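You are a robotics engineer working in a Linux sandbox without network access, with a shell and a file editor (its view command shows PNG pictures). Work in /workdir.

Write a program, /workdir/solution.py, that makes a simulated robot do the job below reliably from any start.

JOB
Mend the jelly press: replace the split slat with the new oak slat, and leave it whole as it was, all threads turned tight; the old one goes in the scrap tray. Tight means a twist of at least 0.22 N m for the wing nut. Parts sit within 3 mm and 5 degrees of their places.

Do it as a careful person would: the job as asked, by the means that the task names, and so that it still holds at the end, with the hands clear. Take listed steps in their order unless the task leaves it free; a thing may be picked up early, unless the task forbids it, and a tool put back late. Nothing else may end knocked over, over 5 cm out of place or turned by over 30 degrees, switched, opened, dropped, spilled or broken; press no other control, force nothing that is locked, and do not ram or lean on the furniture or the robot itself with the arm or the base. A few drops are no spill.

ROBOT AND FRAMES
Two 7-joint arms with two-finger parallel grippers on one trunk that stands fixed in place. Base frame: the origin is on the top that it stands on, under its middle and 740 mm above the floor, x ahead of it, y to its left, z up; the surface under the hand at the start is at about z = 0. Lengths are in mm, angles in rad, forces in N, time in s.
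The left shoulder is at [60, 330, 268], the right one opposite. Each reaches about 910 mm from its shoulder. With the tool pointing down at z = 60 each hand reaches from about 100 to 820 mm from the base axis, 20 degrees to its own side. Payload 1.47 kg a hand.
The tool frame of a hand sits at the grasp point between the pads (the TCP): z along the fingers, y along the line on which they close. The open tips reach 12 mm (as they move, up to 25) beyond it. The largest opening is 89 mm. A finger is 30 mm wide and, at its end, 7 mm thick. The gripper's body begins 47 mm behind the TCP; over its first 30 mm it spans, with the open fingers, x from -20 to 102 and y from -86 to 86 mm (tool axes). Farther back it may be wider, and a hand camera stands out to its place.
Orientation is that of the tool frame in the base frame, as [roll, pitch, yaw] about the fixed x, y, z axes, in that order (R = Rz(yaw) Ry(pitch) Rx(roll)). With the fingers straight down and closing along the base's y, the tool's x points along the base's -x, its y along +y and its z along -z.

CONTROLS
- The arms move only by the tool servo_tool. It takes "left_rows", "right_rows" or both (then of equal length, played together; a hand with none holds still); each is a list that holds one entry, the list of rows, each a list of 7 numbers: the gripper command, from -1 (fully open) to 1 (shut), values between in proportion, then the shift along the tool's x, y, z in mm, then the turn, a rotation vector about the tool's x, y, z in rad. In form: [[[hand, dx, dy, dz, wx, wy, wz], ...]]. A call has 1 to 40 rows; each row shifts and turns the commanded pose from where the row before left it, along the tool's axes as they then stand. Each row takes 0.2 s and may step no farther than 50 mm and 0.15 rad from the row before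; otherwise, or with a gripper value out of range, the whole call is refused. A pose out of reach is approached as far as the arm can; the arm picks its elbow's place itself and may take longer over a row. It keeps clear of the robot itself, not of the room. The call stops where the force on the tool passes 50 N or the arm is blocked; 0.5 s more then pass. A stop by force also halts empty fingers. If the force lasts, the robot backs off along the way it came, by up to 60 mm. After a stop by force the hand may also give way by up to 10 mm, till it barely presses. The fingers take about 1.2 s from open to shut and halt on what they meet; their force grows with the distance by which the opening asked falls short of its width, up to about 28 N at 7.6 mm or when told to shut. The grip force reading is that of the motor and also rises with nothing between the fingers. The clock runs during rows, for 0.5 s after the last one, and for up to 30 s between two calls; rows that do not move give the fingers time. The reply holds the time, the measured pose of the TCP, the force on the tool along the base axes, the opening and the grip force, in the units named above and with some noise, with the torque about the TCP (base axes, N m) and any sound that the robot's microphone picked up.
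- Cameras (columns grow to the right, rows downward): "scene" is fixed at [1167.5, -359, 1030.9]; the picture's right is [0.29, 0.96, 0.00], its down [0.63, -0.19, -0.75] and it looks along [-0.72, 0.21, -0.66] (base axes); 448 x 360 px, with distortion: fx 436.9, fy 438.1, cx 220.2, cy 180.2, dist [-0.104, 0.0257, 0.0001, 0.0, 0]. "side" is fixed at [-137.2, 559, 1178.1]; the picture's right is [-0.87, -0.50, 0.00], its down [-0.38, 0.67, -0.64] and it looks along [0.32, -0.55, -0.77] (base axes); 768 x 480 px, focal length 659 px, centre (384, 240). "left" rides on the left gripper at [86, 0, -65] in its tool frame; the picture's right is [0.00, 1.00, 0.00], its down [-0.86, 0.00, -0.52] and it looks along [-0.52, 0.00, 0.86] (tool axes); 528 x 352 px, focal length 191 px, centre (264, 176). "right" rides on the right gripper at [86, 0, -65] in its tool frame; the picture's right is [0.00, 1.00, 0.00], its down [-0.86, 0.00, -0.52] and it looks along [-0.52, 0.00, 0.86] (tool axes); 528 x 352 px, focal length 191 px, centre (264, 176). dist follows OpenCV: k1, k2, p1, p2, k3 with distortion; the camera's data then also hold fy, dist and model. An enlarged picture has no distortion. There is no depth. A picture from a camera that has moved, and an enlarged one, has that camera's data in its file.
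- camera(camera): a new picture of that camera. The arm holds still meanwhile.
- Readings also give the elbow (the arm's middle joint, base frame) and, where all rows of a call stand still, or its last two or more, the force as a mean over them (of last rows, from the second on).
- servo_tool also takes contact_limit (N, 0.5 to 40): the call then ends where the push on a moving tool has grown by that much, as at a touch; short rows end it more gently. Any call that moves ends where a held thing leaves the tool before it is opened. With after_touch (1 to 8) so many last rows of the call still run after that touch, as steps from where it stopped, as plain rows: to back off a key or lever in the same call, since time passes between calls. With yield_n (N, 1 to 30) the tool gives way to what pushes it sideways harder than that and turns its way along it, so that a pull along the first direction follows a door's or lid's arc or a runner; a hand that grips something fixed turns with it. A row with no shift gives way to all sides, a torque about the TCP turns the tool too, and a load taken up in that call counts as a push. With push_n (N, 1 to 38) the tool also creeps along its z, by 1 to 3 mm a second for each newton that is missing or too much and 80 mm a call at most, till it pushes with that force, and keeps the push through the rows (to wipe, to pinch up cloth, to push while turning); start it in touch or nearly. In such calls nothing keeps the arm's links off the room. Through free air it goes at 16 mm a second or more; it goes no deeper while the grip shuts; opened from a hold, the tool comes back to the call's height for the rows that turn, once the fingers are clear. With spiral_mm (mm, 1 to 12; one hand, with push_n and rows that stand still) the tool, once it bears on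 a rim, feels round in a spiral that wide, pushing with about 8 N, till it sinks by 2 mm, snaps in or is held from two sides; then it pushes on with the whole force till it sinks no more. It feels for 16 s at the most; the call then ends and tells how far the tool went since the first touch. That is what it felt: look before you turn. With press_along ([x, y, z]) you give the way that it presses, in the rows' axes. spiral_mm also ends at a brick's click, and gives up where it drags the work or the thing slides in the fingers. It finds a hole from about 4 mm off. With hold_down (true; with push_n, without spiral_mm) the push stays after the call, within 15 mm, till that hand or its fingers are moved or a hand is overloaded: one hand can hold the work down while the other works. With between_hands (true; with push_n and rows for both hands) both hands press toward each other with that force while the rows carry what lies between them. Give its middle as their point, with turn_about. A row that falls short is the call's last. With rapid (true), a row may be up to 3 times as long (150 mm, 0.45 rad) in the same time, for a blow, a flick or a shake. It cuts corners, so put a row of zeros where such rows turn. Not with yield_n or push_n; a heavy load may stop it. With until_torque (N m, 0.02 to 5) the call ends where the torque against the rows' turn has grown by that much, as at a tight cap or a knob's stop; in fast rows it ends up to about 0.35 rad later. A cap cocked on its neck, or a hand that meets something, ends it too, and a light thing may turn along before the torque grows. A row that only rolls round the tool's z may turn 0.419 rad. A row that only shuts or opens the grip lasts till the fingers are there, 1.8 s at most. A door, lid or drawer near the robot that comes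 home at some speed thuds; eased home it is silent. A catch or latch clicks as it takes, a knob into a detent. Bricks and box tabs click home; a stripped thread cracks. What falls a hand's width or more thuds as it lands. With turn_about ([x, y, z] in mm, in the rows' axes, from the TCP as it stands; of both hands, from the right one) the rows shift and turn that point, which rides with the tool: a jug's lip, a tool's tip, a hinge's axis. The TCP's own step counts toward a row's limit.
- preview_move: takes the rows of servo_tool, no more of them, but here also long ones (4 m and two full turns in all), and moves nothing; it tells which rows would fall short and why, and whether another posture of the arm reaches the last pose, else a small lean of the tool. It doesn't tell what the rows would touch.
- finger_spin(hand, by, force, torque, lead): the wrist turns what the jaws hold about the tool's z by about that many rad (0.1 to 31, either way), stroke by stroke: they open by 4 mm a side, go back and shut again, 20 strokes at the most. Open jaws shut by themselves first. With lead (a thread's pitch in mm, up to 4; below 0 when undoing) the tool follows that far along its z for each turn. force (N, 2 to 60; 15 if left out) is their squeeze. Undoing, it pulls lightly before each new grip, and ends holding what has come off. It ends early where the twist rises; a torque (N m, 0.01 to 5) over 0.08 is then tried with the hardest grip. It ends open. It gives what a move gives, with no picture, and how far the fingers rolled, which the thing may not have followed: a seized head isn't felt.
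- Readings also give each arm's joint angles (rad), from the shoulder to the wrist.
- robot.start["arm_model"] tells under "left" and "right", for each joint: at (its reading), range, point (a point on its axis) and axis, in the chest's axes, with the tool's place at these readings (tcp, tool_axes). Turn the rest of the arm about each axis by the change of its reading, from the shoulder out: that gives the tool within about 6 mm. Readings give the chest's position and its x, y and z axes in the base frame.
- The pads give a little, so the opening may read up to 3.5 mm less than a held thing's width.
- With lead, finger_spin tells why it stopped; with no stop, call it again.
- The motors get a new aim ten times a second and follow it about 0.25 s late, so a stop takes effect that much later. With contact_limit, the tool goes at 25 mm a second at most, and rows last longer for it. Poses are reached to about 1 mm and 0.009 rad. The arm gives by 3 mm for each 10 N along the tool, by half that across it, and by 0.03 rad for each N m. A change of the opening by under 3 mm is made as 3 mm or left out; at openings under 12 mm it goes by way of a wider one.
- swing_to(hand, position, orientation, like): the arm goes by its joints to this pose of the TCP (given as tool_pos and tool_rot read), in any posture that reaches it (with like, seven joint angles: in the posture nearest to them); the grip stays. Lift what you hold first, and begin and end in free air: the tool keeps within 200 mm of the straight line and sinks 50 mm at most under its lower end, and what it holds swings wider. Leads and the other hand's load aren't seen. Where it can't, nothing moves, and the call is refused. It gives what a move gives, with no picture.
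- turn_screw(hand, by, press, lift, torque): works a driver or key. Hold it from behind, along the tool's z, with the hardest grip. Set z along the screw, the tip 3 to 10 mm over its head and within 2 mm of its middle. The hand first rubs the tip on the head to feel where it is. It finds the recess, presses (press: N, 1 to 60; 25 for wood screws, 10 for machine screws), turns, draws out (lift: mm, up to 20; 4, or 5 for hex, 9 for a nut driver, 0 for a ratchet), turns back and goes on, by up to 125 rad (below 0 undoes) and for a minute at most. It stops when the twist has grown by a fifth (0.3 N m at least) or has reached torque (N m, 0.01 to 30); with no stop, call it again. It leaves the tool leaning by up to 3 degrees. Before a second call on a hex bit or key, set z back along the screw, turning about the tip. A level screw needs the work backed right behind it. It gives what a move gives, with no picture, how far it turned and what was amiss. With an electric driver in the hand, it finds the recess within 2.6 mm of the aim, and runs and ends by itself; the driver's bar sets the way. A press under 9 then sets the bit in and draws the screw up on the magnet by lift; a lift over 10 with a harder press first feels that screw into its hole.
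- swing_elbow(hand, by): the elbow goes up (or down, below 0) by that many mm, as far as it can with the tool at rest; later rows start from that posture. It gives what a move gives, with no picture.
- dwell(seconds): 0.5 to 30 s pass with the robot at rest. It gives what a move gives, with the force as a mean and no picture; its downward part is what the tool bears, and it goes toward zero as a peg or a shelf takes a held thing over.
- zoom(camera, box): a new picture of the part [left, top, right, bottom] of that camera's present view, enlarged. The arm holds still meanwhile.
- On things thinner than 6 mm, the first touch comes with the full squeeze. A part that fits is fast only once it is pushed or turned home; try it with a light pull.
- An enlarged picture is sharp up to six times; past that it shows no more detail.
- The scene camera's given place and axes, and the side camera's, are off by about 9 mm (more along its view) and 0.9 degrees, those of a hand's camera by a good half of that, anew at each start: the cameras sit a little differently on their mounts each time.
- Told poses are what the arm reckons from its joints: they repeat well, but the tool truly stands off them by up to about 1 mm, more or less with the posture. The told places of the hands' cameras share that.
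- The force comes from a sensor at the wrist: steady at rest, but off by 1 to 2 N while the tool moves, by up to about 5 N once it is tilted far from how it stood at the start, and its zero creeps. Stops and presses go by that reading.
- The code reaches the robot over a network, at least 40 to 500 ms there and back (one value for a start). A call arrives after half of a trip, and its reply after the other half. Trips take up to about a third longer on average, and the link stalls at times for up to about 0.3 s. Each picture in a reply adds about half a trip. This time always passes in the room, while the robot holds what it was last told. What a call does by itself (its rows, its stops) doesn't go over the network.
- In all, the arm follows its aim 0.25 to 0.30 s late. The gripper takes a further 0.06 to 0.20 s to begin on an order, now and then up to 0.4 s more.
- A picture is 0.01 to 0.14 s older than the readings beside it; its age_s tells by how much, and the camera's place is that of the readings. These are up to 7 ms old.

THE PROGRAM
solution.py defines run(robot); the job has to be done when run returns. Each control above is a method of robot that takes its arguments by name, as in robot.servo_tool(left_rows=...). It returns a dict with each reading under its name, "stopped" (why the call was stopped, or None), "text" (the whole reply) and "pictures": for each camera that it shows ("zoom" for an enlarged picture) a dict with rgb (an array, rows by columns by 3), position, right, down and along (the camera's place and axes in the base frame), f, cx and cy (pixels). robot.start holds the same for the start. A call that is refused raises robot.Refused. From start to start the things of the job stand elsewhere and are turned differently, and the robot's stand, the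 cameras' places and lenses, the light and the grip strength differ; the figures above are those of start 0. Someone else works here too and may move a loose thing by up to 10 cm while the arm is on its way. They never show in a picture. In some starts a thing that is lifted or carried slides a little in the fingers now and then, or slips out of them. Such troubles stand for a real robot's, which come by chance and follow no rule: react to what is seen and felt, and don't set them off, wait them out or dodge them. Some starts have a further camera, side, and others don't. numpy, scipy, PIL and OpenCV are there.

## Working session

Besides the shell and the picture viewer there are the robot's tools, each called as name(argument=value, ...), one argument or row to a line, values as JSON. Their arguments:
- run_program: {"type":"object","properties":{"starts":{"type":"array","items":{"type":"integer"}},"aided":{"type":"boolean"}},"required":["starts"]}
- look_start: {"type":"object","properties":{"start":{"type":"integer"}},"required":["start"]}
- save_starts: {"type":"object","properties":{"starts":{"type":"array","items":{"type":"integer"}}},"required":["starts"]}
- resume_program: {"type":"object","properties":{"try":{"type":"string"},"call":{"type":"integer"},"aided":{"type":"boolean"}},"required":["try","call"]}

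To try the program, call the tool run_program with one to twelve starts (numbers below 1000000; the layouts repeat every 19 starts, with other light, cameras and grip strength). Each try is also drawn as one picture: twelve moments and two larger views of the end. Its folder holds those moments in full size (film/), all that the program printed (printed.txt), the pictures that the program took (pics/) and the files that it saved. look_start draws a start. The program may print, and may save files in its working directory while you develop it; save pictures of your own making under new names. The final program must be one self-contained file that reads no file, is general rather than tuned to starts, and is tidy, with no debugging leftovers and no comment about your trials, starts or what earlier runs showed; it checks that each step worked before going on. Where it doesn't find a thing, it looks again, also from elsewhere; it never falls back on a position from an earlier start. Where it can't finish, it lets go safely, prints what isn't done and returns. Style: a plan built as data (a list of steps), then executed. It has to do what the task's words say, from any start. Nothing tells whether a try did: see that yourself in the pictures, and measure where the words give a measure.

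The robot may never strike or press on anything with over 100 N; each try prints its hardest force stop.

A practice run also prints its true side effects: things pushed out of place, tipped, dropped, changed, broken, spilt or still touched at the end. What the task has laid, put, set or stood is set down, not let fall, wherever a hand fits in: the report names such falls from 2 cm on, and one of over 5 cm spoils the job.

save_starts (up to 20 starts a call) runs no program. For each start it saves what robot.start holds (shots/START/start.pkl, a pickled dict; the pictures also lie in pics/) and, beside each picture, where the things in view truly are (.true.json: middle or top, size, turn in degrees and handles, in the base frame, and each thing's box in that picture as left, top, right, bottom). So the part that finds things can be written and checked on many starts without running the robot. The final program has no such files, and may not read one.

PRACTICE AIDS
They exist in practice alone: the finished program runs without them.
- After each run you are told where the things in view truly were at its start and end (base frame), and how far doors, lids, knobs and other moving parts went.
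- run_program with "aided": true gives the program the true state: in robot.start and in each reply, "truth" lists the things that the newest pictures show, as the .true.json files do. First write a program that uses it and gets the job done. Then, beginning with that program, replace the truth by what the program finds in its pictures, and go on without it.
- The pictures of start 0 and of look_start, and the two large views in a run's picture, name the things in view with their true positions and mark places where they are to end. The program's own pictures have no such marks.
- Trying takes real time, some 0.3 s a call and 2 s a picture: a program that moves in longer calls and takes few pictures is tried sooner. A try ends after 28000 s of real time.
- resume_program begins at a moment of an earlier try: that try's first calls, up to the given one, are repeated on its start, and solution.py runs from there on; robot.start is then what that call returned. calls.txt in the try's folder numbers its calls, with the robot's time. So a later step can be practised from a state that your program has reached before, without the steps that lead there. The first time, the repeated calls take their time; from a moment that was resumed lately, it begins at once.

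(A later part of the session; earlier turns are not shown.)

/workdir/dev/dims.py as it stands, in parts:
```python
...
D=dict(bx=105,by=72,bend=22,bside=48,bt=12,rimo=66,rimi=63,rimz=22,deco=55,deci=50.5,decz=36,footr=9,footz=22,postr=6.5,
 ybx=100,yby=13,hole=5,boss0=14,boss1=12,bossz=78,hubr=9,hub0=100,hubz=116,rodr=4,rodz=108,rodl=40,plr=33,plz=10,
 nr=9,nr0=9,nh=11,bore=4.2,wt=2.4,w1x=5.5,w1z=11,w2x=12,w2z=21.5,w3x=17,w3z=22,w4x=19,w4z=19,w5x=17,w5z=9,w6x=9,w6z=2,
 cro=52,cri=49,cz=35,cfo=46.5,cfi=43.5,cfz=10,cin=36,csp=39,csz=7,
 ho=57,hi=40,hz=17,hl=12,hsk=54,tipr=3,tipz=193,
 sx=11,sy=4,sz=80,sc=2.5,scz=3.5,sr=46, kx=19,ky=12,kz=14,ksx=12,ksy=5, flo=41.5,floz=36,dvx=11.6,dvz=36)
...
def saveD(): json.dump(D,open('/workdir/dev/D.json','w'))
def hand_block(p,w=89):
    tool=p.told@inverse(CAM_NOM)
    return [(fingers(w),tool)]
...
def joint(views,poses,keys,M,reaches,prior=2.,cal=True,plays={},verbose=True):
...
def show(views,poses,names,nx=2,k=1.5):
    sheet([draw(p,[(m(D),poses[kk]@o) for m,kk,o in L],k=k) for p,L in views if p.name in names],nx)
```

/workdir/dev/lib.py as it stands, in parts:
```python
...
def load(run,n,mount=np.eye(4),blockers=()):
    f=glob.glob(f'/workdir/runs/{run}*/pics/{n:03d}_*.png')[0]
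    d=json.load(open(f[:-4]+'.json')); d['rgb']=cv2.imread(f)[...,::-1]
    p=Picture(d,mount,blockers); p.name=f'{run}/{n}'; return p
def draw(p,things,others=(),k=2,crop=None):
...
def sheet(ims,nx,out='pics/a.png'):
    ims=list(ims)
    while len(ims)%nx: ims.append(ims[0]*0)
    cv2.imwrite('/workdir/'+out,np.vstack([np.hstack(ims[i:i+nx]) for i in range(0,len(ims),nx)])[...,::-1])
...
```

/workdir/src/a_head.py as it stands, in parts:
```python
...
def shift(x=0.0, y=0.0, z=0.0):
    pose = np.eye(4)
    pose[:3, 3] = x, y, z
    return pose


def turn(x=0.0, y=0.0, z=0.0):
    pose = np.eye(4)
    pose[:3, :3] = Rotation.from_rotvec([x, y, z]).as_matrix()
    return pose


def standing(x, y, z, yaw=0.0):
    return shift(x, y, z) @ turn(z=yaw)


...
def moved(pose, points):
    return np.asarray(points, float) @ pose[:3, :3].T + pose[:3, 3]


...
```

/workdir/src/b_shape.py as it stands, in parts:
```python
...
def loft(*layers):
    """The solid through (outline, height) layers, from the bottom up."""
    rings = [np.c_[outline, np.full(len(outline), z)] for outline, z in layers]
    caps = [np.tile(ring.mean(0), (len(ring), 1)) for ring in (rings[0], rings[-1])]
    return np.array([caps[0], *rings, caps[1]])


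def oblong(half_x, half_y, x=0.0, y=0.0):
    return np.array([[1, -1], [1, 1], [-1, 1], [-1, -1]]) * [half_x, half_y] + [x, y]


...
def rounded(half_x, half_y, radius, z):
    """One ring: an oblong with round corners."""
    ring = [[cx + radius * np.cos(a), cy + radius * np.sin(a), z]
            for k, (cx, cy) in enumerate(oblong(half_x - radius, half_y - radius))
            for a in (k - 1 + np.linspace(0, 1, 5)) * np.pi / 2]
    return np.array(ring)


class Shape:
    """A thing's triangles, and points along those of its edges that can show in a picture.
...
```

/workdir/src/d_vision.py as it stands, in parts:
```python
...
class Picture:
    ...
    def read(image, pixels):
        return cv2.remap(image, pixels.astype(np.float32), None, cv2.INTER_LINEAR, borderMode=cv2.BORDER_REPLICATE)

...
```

View /workdir/pics/a.png

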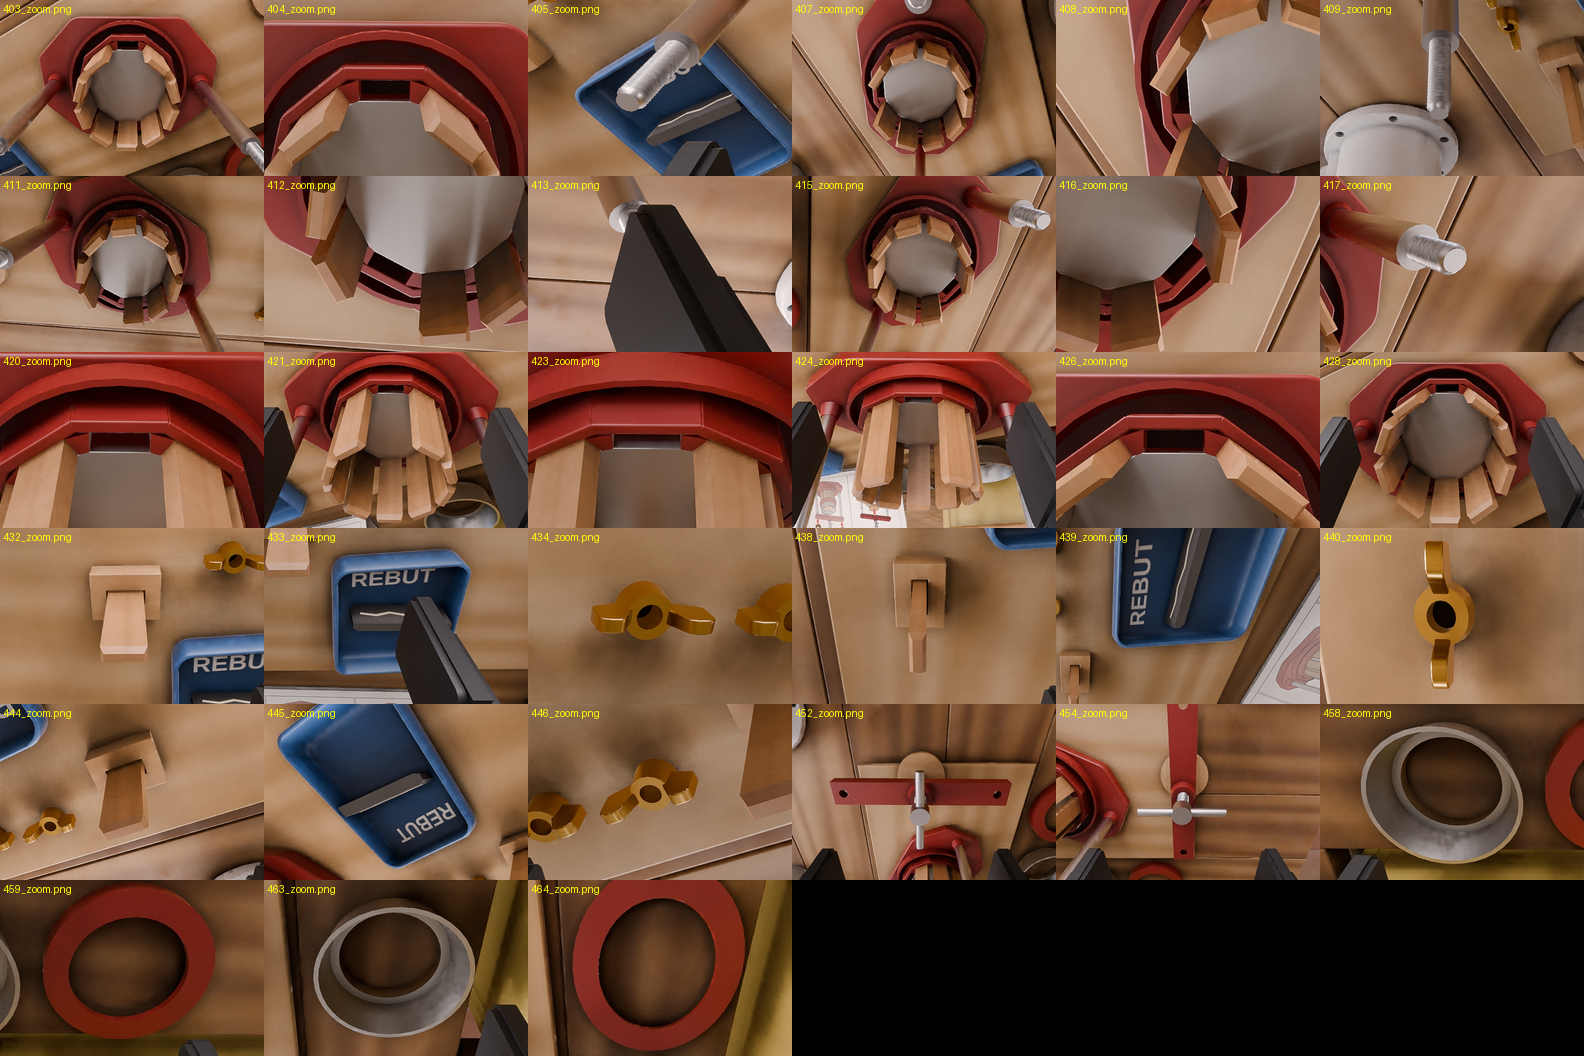

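```bash
cd /workdir; cat > dev/t2.py <<'E'
exec(open('/workdir/dev/dims.py').read())
c=np.load('dev/cal0.npz'); M=c['M']; poses={'B':c['B']}
P=[load('014',n,M) for n in (403,404,405,407,408,409,411,412,415,416,417,420,421,423,424,426,428)]
for p in P: p.blockers=hand_block(p)
D.update(by=72,bt=10,bend=15,bside=58,rimo=68,rimi=65,rimz=24,footr=10,footz=24,postr=7,dvz=33,floz=33,dvx=11.6)
def m_div(d):
    o=np.array([[d['dvx'],-d['deci']],[d['deci']*np.tan(deg(18)),-d['deci']],[d['flo']*np.tan(deg(18)),-d['flo']],[d['dvx'],-d['flo']]])
    return Shape([loft((o,16),(o,d['dvz'])),loft((o[::-1]*[-1,1],16),(o[::-1]*[-1,1],d['dvz']))],spacing=1)
def m_slats(d):
    s=loft((oblong(d['sx'],d['sy']),0),(oblong(d['sx'],d['sy']),d['sz']-d['scz']),(oblong(d['sx'],d['sy']-d['sc']),d['sz']))
    return Shape([moved(turn(z=k*np.pi/5)@shift(0,-d['sr'],16),s) for k in range(1,10)],spacing=3)
L=[(m_base,'B',shift()),(m_slats,'B',shift()),(m_div,'B',shift())]
V=[(p,L) for p in P]
ks='by bend bside bt rimo rimi rimz footr footz postr tipr deco deci decz flo floz dvx dvz sc scz sr sy'.split()
M=joint(V,poses,ks,M,(3,2.5,2,1.5,1.2,1,.8,.6),cal=False)
saveD()
show(V,poses,['014/403','014/426','014/423','014/412'])
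E
time python dev/t2.py
```

```text
by=72.03(0.04) bend=14.55(0.53) bside=61.07(0.19) bt=11.59(0.12) rimo=69.01(0.02) rimi=65.87(0.02) rimz=28.34(0.05) footr=10.58(0.09) footz=27.48(0.20) postr=6.88(0.02) tipr=3.32(0.05) deco=55.39(0.03) deci=50.57(0.03) decz=36.38(0.06) flo=41.62(0.04) floz=36.22(0.09) dvx=11.30(0.04) dvz=36.38(0.12) sc=1.86(0.03) scz=3.50(2.00) sr=45.98(0.01) sy=4.10(0.02)
hit 0.76 M [ 3.6   3.27 -0.73] [ 8.11  0.67 -3.96]
  B [295.62  53.89  12.  ] yaw -115.14 tilt 0.00
real	0m8.482s
user	0m13.325s
sys	0m0.278s
```

View /workdir/pics/a.png

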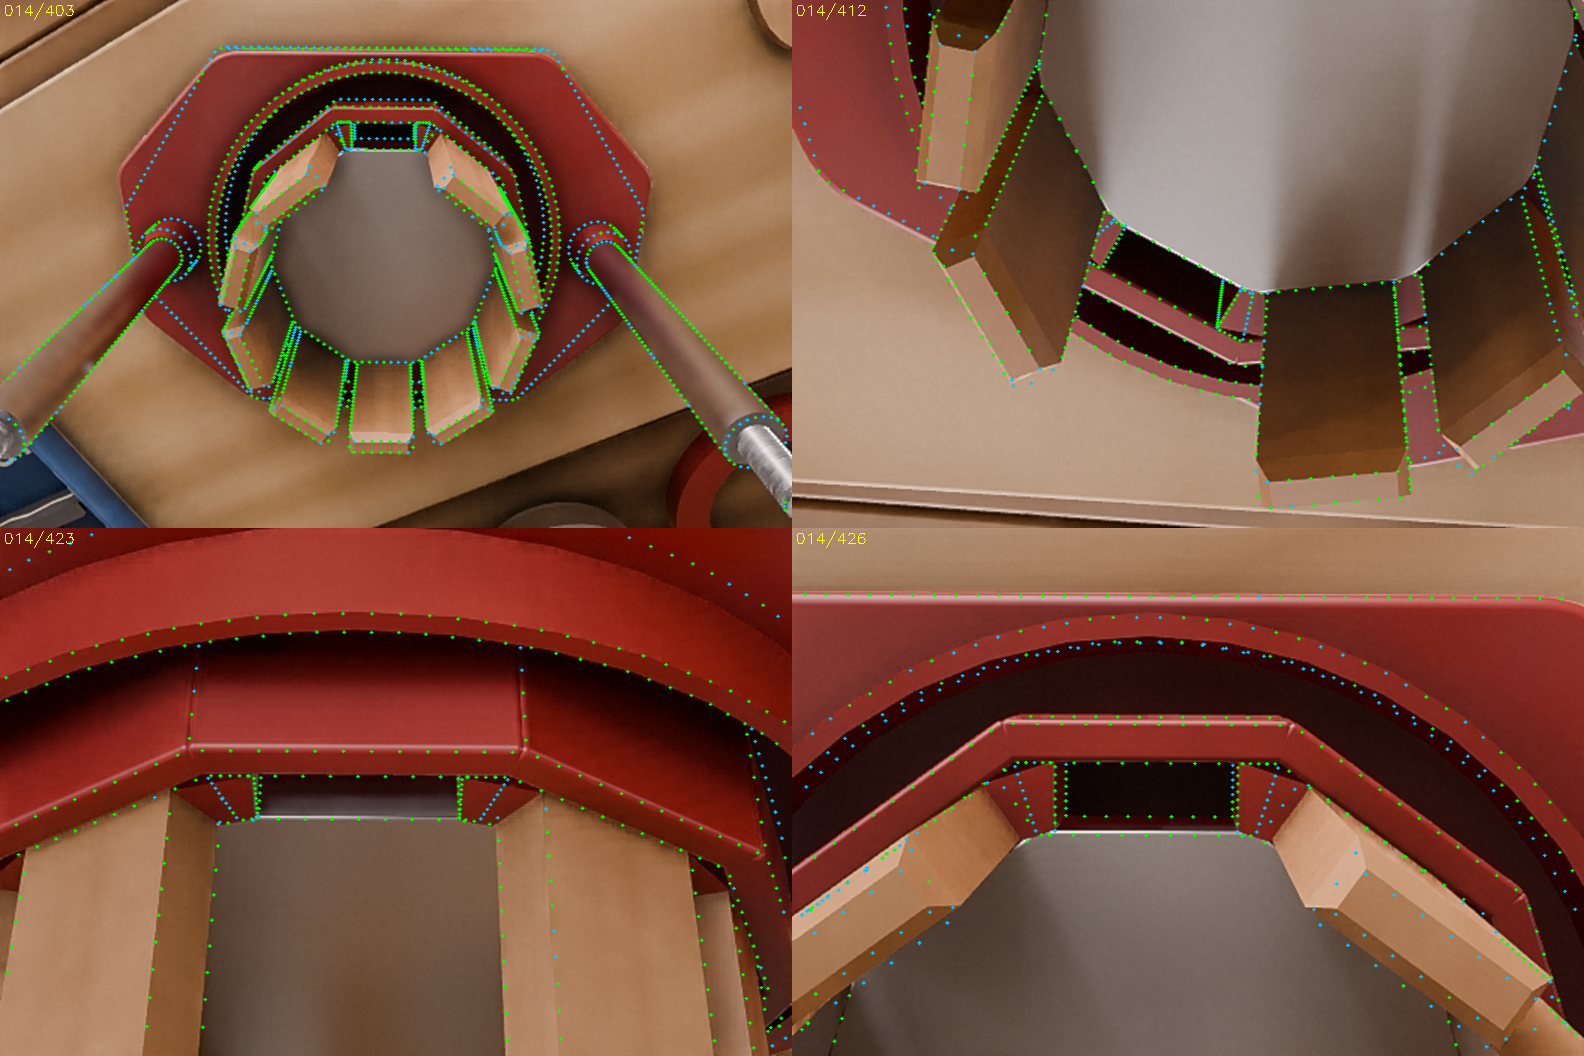

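```bash
cd /workdir; cat >> dev/dims.py <<'E'
def m_slats(d):
    s=loft((oblong(d['sx'],d['sy']),0),(oblong(d['sx'],d['sy']),d['sz']-d['scz']),(oblong(d['sx'],d['sy']-d['sc']),d['sz']))
    return Shape([moved(turn(z=k*np.pi/5)@shift(0,-d['sr'],16),s) for k in range(1,10)],spacing=3)
def m_tray(d):
    return Shape([np.array([rounded(.01,.01,.005,0),rounded(d['tx0'],d['ty0'],d['tr'],0),rounded(d['tx'],d['ty'],d['tr'],d['tz']),rounded(d['tx']-d['tw'],d['ty']-d['tw'],d['tr']-d['tw'],d['tz']),rounded(d['tx']-d['tw'],d['ty']-d['tw'],d['tr']-d['tw'],4),rounded(.01,.01,.005,4)])],spacing=4)
E
cat > dev/t2.py <<'E'
exec(open('/workdir/dev/dims.py').read())
c=np.load('dev/cal0.npz'); M=c['M']; poses={'B':standing(295.6,53.9,12,deg(-115.14))}
P=[load('014',n,M) for n in (403,404,405,407,408,409,411,412,415,416,417,420,421,423,424,426,428)]
D.update(bt=16,bend=27,bside=60,footz=26,scz=4,sc=2,sy=4,tx=50,ty=60,tx0=49,ty0=59,tr=12,tw=4,tz=22)
V=[(p,[(m_base,'B',shift()),(m_slats,'B',shift())]) for p in P]
poses.update(S=standing(252.6,-265.3,12,deg(-89)),T=standing(346,-179,12,deg(0)),Y=standing(270,245,12,deg(180)),C=standing(505,61.5,0,0),H=standing(506,185,0,0))
V+=[(load('014',n,M),[(m_slat,'S',shift()),(m_holder,'S',shift())]) for n in (432,438,444)]
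V+=[(load('014',n,M),[(m_tray,'T',shift())]) for n in (433,439,445)]
V+=[(load('014',n,M),[(m_yoke,'Y',shift())]) for n in (452,454)]
V+=[(load('014',n,M),[(m_collar,'C',shift())]) for n in (458,463)]
V+=[(load('014',n,M),[(m_hoop,'H',shift())]) for n in (459,464)]
for p,_ in V: p.blockers=hand_block(p)
ks='bend bside bt footr footz scz kx ky kz ksx ksy tx ty tx0 ty0 tr tw tz hole cin cfi cfz hi hl ho'.split()
M=joint(V,poses,ks,M,(5,4,3,2.5,2,1.5,1.2,1,.8,.6),cal=False,plays={k:NEARLY_LEVEL for k in 'YCH'})
saveD()
sheet([draw(p,[(m(D),poses[kk]@o) for m,kk,o in L],k=1) for p,L in V if int(p.name[4:]) in (403,424,432,444,433,445,452,458,459)],3)
E
time python dev/t2.py
```

```text
bend=28.54(0.13) bside=58.53(0.13) bt=16.18(0.06) footr=11.02(0.08) footz=27.45(0.20) scz=3.12(0.07) kx=22.01(0.07) ky=15.78(0.06) kz=15.51(0.19) ksx=12.10(0.12) ksy=4.63(0.12) tx=51.54(0.13) ty=58.83(0.17) tx0=50.22(0.22) ty0=57.78(0.27) tr=12.07(0.59) tw=3.58(0.15) tz=18.68(0.22) hole=4.61(0.07) cin=35.89(0.05) cfi=41.99(0.08) cfz=10.00(0.13) hi=39.85(0.06) hl=11.99(0.22) ho=56.98(0.07)
hit 0.80 M [ 3.6   3.27 -0.73] [ 8.11  0.67 -3.96]
  B [295.64  53.87  12.  ] yaw -115.13 tilt 0.00
  S [ 253.79 -266.27   12.  ] yaw -89.86 tilt 0.00
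  T [ 346.57 -178.25   12.  ] yaw -0.24 tilt 0.00
  Y [269.37 244.44  12.59] yaw -179.79 tilt 0.16
  C [506.06  62.26   0.81] yaw 1.76 tilt 0.16
  H [506.79 185.47   1.  ] yaw -0.71 tilt 0.21
real	0m11.856s
user	0m18.224s
sys	0m0.244s
```

View /workdir/pics/a.png

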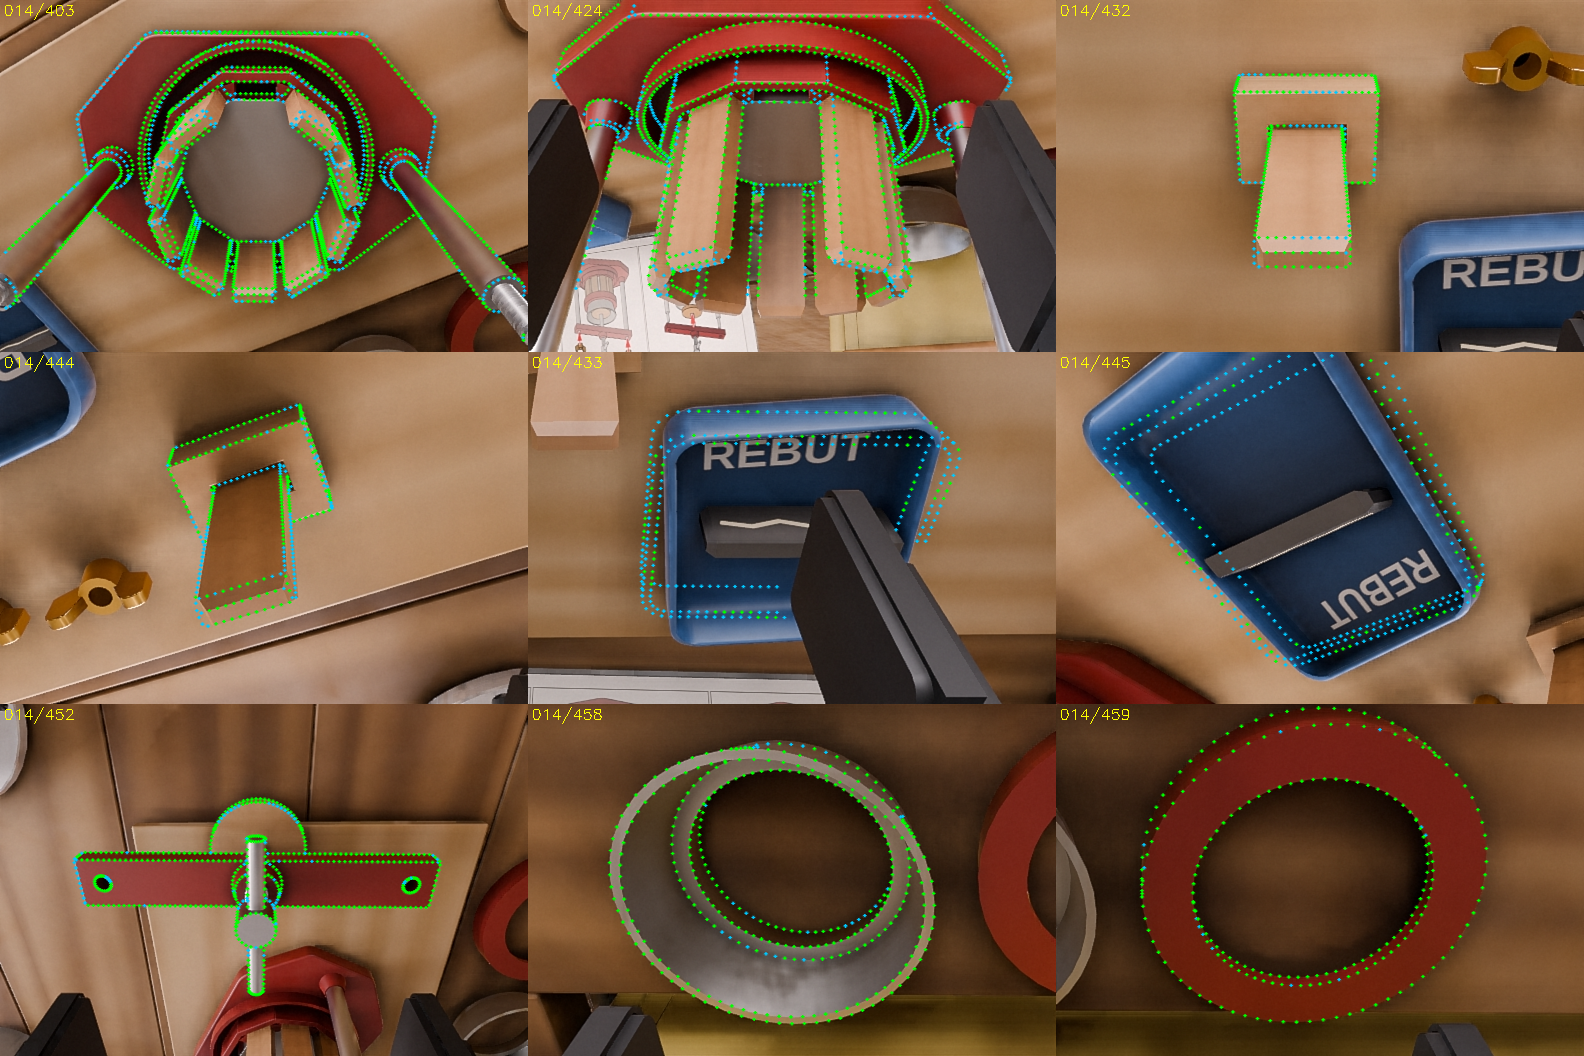

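```bash
cd /workdir; cat > dev/t2.py <<'E'
exec(open('/workdir/dev/dims.py').read())
c=np.load('dev/cal0.npz'); M=c['M']
D.update(tx=60,ty=50,tx0=57,ty0=47,tr=12,tw=3.5,tz=22,scz=3,kz=16,kx=22,ky=16)
poses=dict(K=standing(253.8,-266.3,12,deg(-89.8)),S=standing(253.3,-266.6,12,deg(-89)),T=standing(346,-179,12,deg(0)))
V=[(load('014',n,M),[(m_slat,'S',shift()),(m_holder,'K',shift())]) for n in (432,438,444)]+[(load('009',n,M),[(m_slat,'S',shift()),(m_holder,'K',shift())]) for n in (378,380)]
V+=[(load('014',n,M),[(m_tray,'T',shift())]) for n in (433,439,445)]+[(load('009',381,M),[(m_tray,'T',shift())])]+[(load('012',n,M),[(m_tray,'T',shift())]) for n in (6,17)]
for p,_ in V: p.blockers=hand_block(p)
ks='sc scz kx ky kz ksx ksy tx ty tx0 ty0 tr tw tz'.split()
M=joint(V,poses,ks,M,(5,4,3,2.5,2,1.5,1.2,1,.8,.6),cal=False,plays={'S':NEARLY_LEVEL})
saveD()
sheet([draw(p,[(m(D),poses[kk]@o) for m,kk,o in L],k=1) for p,L in V if int(p.name[4:]) in (438,378,444,433,445,381)],3)
E
time python dev/t2.py
```

```text
sc=1.77(0.07) scz=3.73(0.43) kx=22.05(0.05) ky=15.64(0.04) kz=15.88(0.16) ksx=11.97(0.11) ksy=4.04(0.09) tx=58.83(0.06) ty=49.07(0.06) tx0=57.51(0.12) ty0=47.61(0.10) tr=9.36(0.26) tw=1.28(0.06) tz=24.55(0.08)
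hit 0.73 M [ 3.6   3.27 -0.73] [ 8.11  0.67 -3.96]
  K [ 254.12 -266.15   12.  ] yaw -89.08 tilt 0.00
  S [ 253.65 -266.17   12.13] yaw -89.88 tilt 0.17
  T [ 346.6  -179.23   12.  ] yaw 3.11 tilt 0.00
real	0m2.086s
user	0m1.957s
sys	0m0.143s
```

View /workdir/pics/a.png

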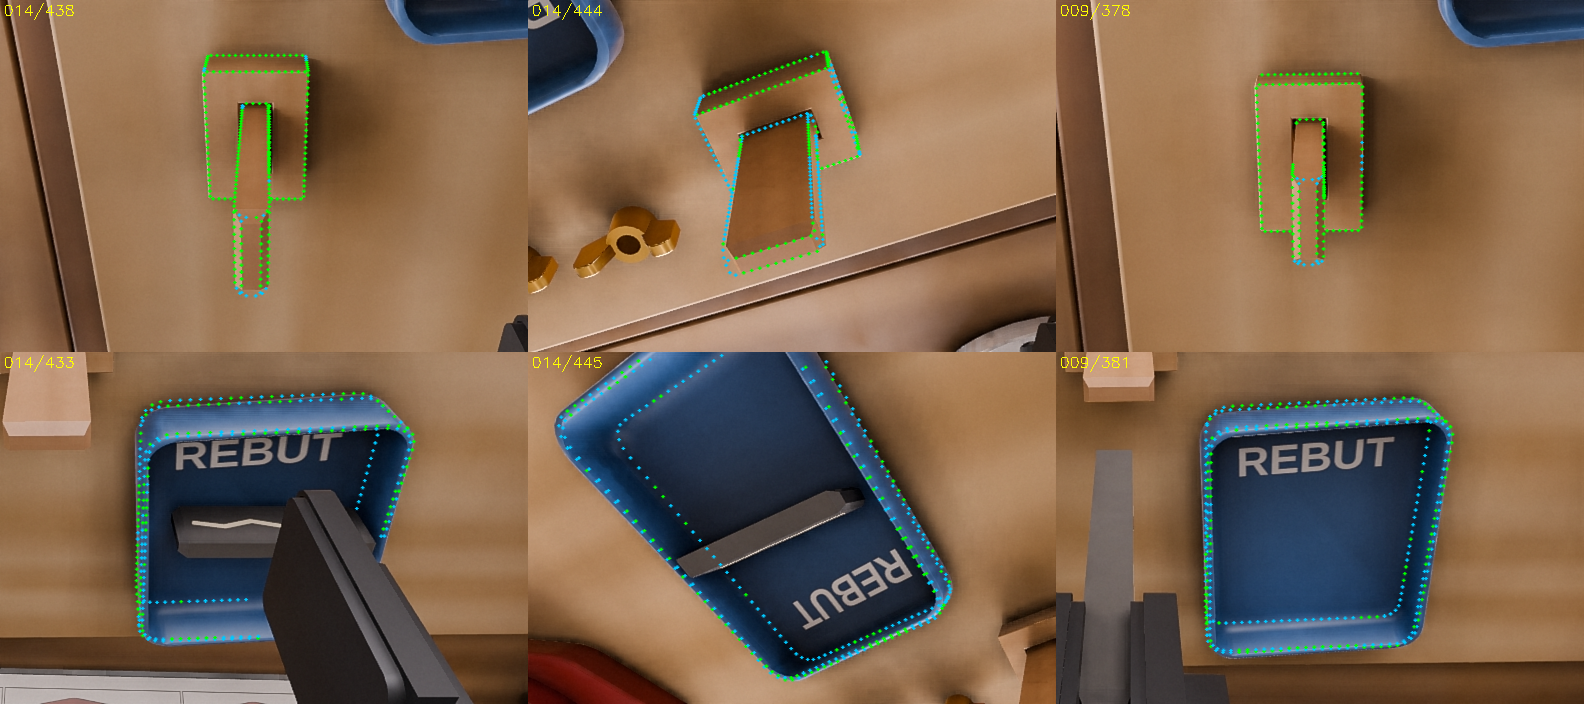

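```bash
cd /workdir; sed -i "s/oblong(d\['sx'\],d\['sy'\]-d\['sc'\])/oblong(d['sx']-d['scx'],d['sy']-d['sc'])/" dev/dims.py; cat > dev/t2.py <<'E'
exec(open('/workdir/dev/dims.py').read())
c=np.load('dev/cal0.npz'); M=c['M']
D.update(scx=1,scz=5,sc=2)
poses=dict(K=standing(254.1,-266.15,12,deg(-89.1)),S=standing(253.65,-266.2,12,deg(-89.1)),B=standing(295.6,53.9,12,deg(-115.14)))
V=[(load('014',n,M),[(m_slat,'S',shift()),(m_holder,'K',shift())]) for n in (432,438,444)]+[(load('009',n,M),[(m_slat,'S',shift()),(m_holder,'K',shift())]) for n in (378,380)]
V+=[(load('014',n,M),[(m_base,'B',shift()),(m_slats,'B',shift())]) for n in (404,408,412,416,421,424,426,428)]
for p,_ in V: p.blockers=hand_block(p)
ks='sc scz scx sx sy sz ksx ksy'.split()
M=joint(V,poses,ks,M,(2.5,2,1.5,1.2,1,.8,.6,.5),cal=False,plays={'S':NEARLY_LEVEL})
sheet([draw(p,[(m(D),poses[kk]@o) for m,kk,o in L],k=1) for p,L in V if int(p.name[4:]) in (438,444,416)],3)
print({k:round(v,1) for k,v in D.items()})
E
time python dev/t2.py
```

```text
sc=1.78(0.04) scz=3.96(0.17) scx=1.82(0.08) sx=11.06(0.02) sy=4.03(0.02) sz=80.39(0.06) ksx=11.95(0.11) ksy=4.02(0.08)
hit 0.83 M [ 3.6   3.27 -0.73] [ 8.11  0.67 -3.96]
  K [ 254.14 -266.13   12.  ] yaw -89.05 tilt 0.00
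  S [ 253.91 -266.1    11.75] yaw -89.40 tilt 0.03
  B [295.57  53.88  12.  ] yaw -115.17 tilt 0.00
{'bx': 105, 'by': 72.0, 'bend': 28.5, 'bside': 58.5, 'bt': 16.2, 'rimo': 69.0, 'rimi': 65.9, 'rimz': 28.3, 'deco': 55.4, 'deci': 50.6, 'decz': 36.4, 'footr': 11.0, 'footz': 27.4, 'postr': 6.9, 'ybx': 100, 'yby': 13.9, 'hole': 4.6, 'boss0': 14.0, 'boss1': 12.0, 'bossz': 76.8, 'hubr': 9.1, 'hub0': 99.1, 'hubz': 116, 'rodr': 3.8, 'rodz': 109.3, 'rodl': 40, 'plr': 33.0, 'plz': 9.9, 'nr': 8.1, 'nr0': 8.9, 'nh': 12.3, 'bore': 4.3, 'wt': 2.4, 'w1x': 6.0, 'w1z': 11.4, 'w2x': 10.9, 'w2z': 22.0, 'w3x': 17.2, 'w3z': 22.1, 'w4x': 18.7, 'w4z': 19.5, 'w5x': 18.8, 'w5z': 8.6, 'w6x': 6.4, 'w6z': 2.8, 'cro': 52.1, 'cri': 48.9, 'cz': 35, 'cfo': 44.0, 'cfi': 42.0, 'cfz': 10.0, 'cin': 35.9, 'csp': 39, 'csz': 7, 'ho': 57.0, 'hi': 39.8, 'hz': 17, 'hl': 12.0, 'hsk': 54, 'tipr': 3.3, 'tipz': 193, 'sx': 11.1, 'sy': 4.0, 'sz': 80.4, 'sc': 1.8, 'scz': 4.0, 'sr': 46.0, 'kx': 22.0, 'ky': 15.6, 'kz': 15.9, 'ksx': 11.9, 'ksy': 4.0, 'flo': 41.6, 'floz': 36.2, 'dvx': 11.3, 'dvz': 36.4, 'tx': 58.8, 'ty': 49.1, 'tx0': 57.5, 'ty0': 47.6, 'tr': 9.4, 'tw': 1.3, 'tz': 24.5, 'scx': 1.8}
real	0m4.562s
user	0m6.371s
sys	0m0.170s
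```

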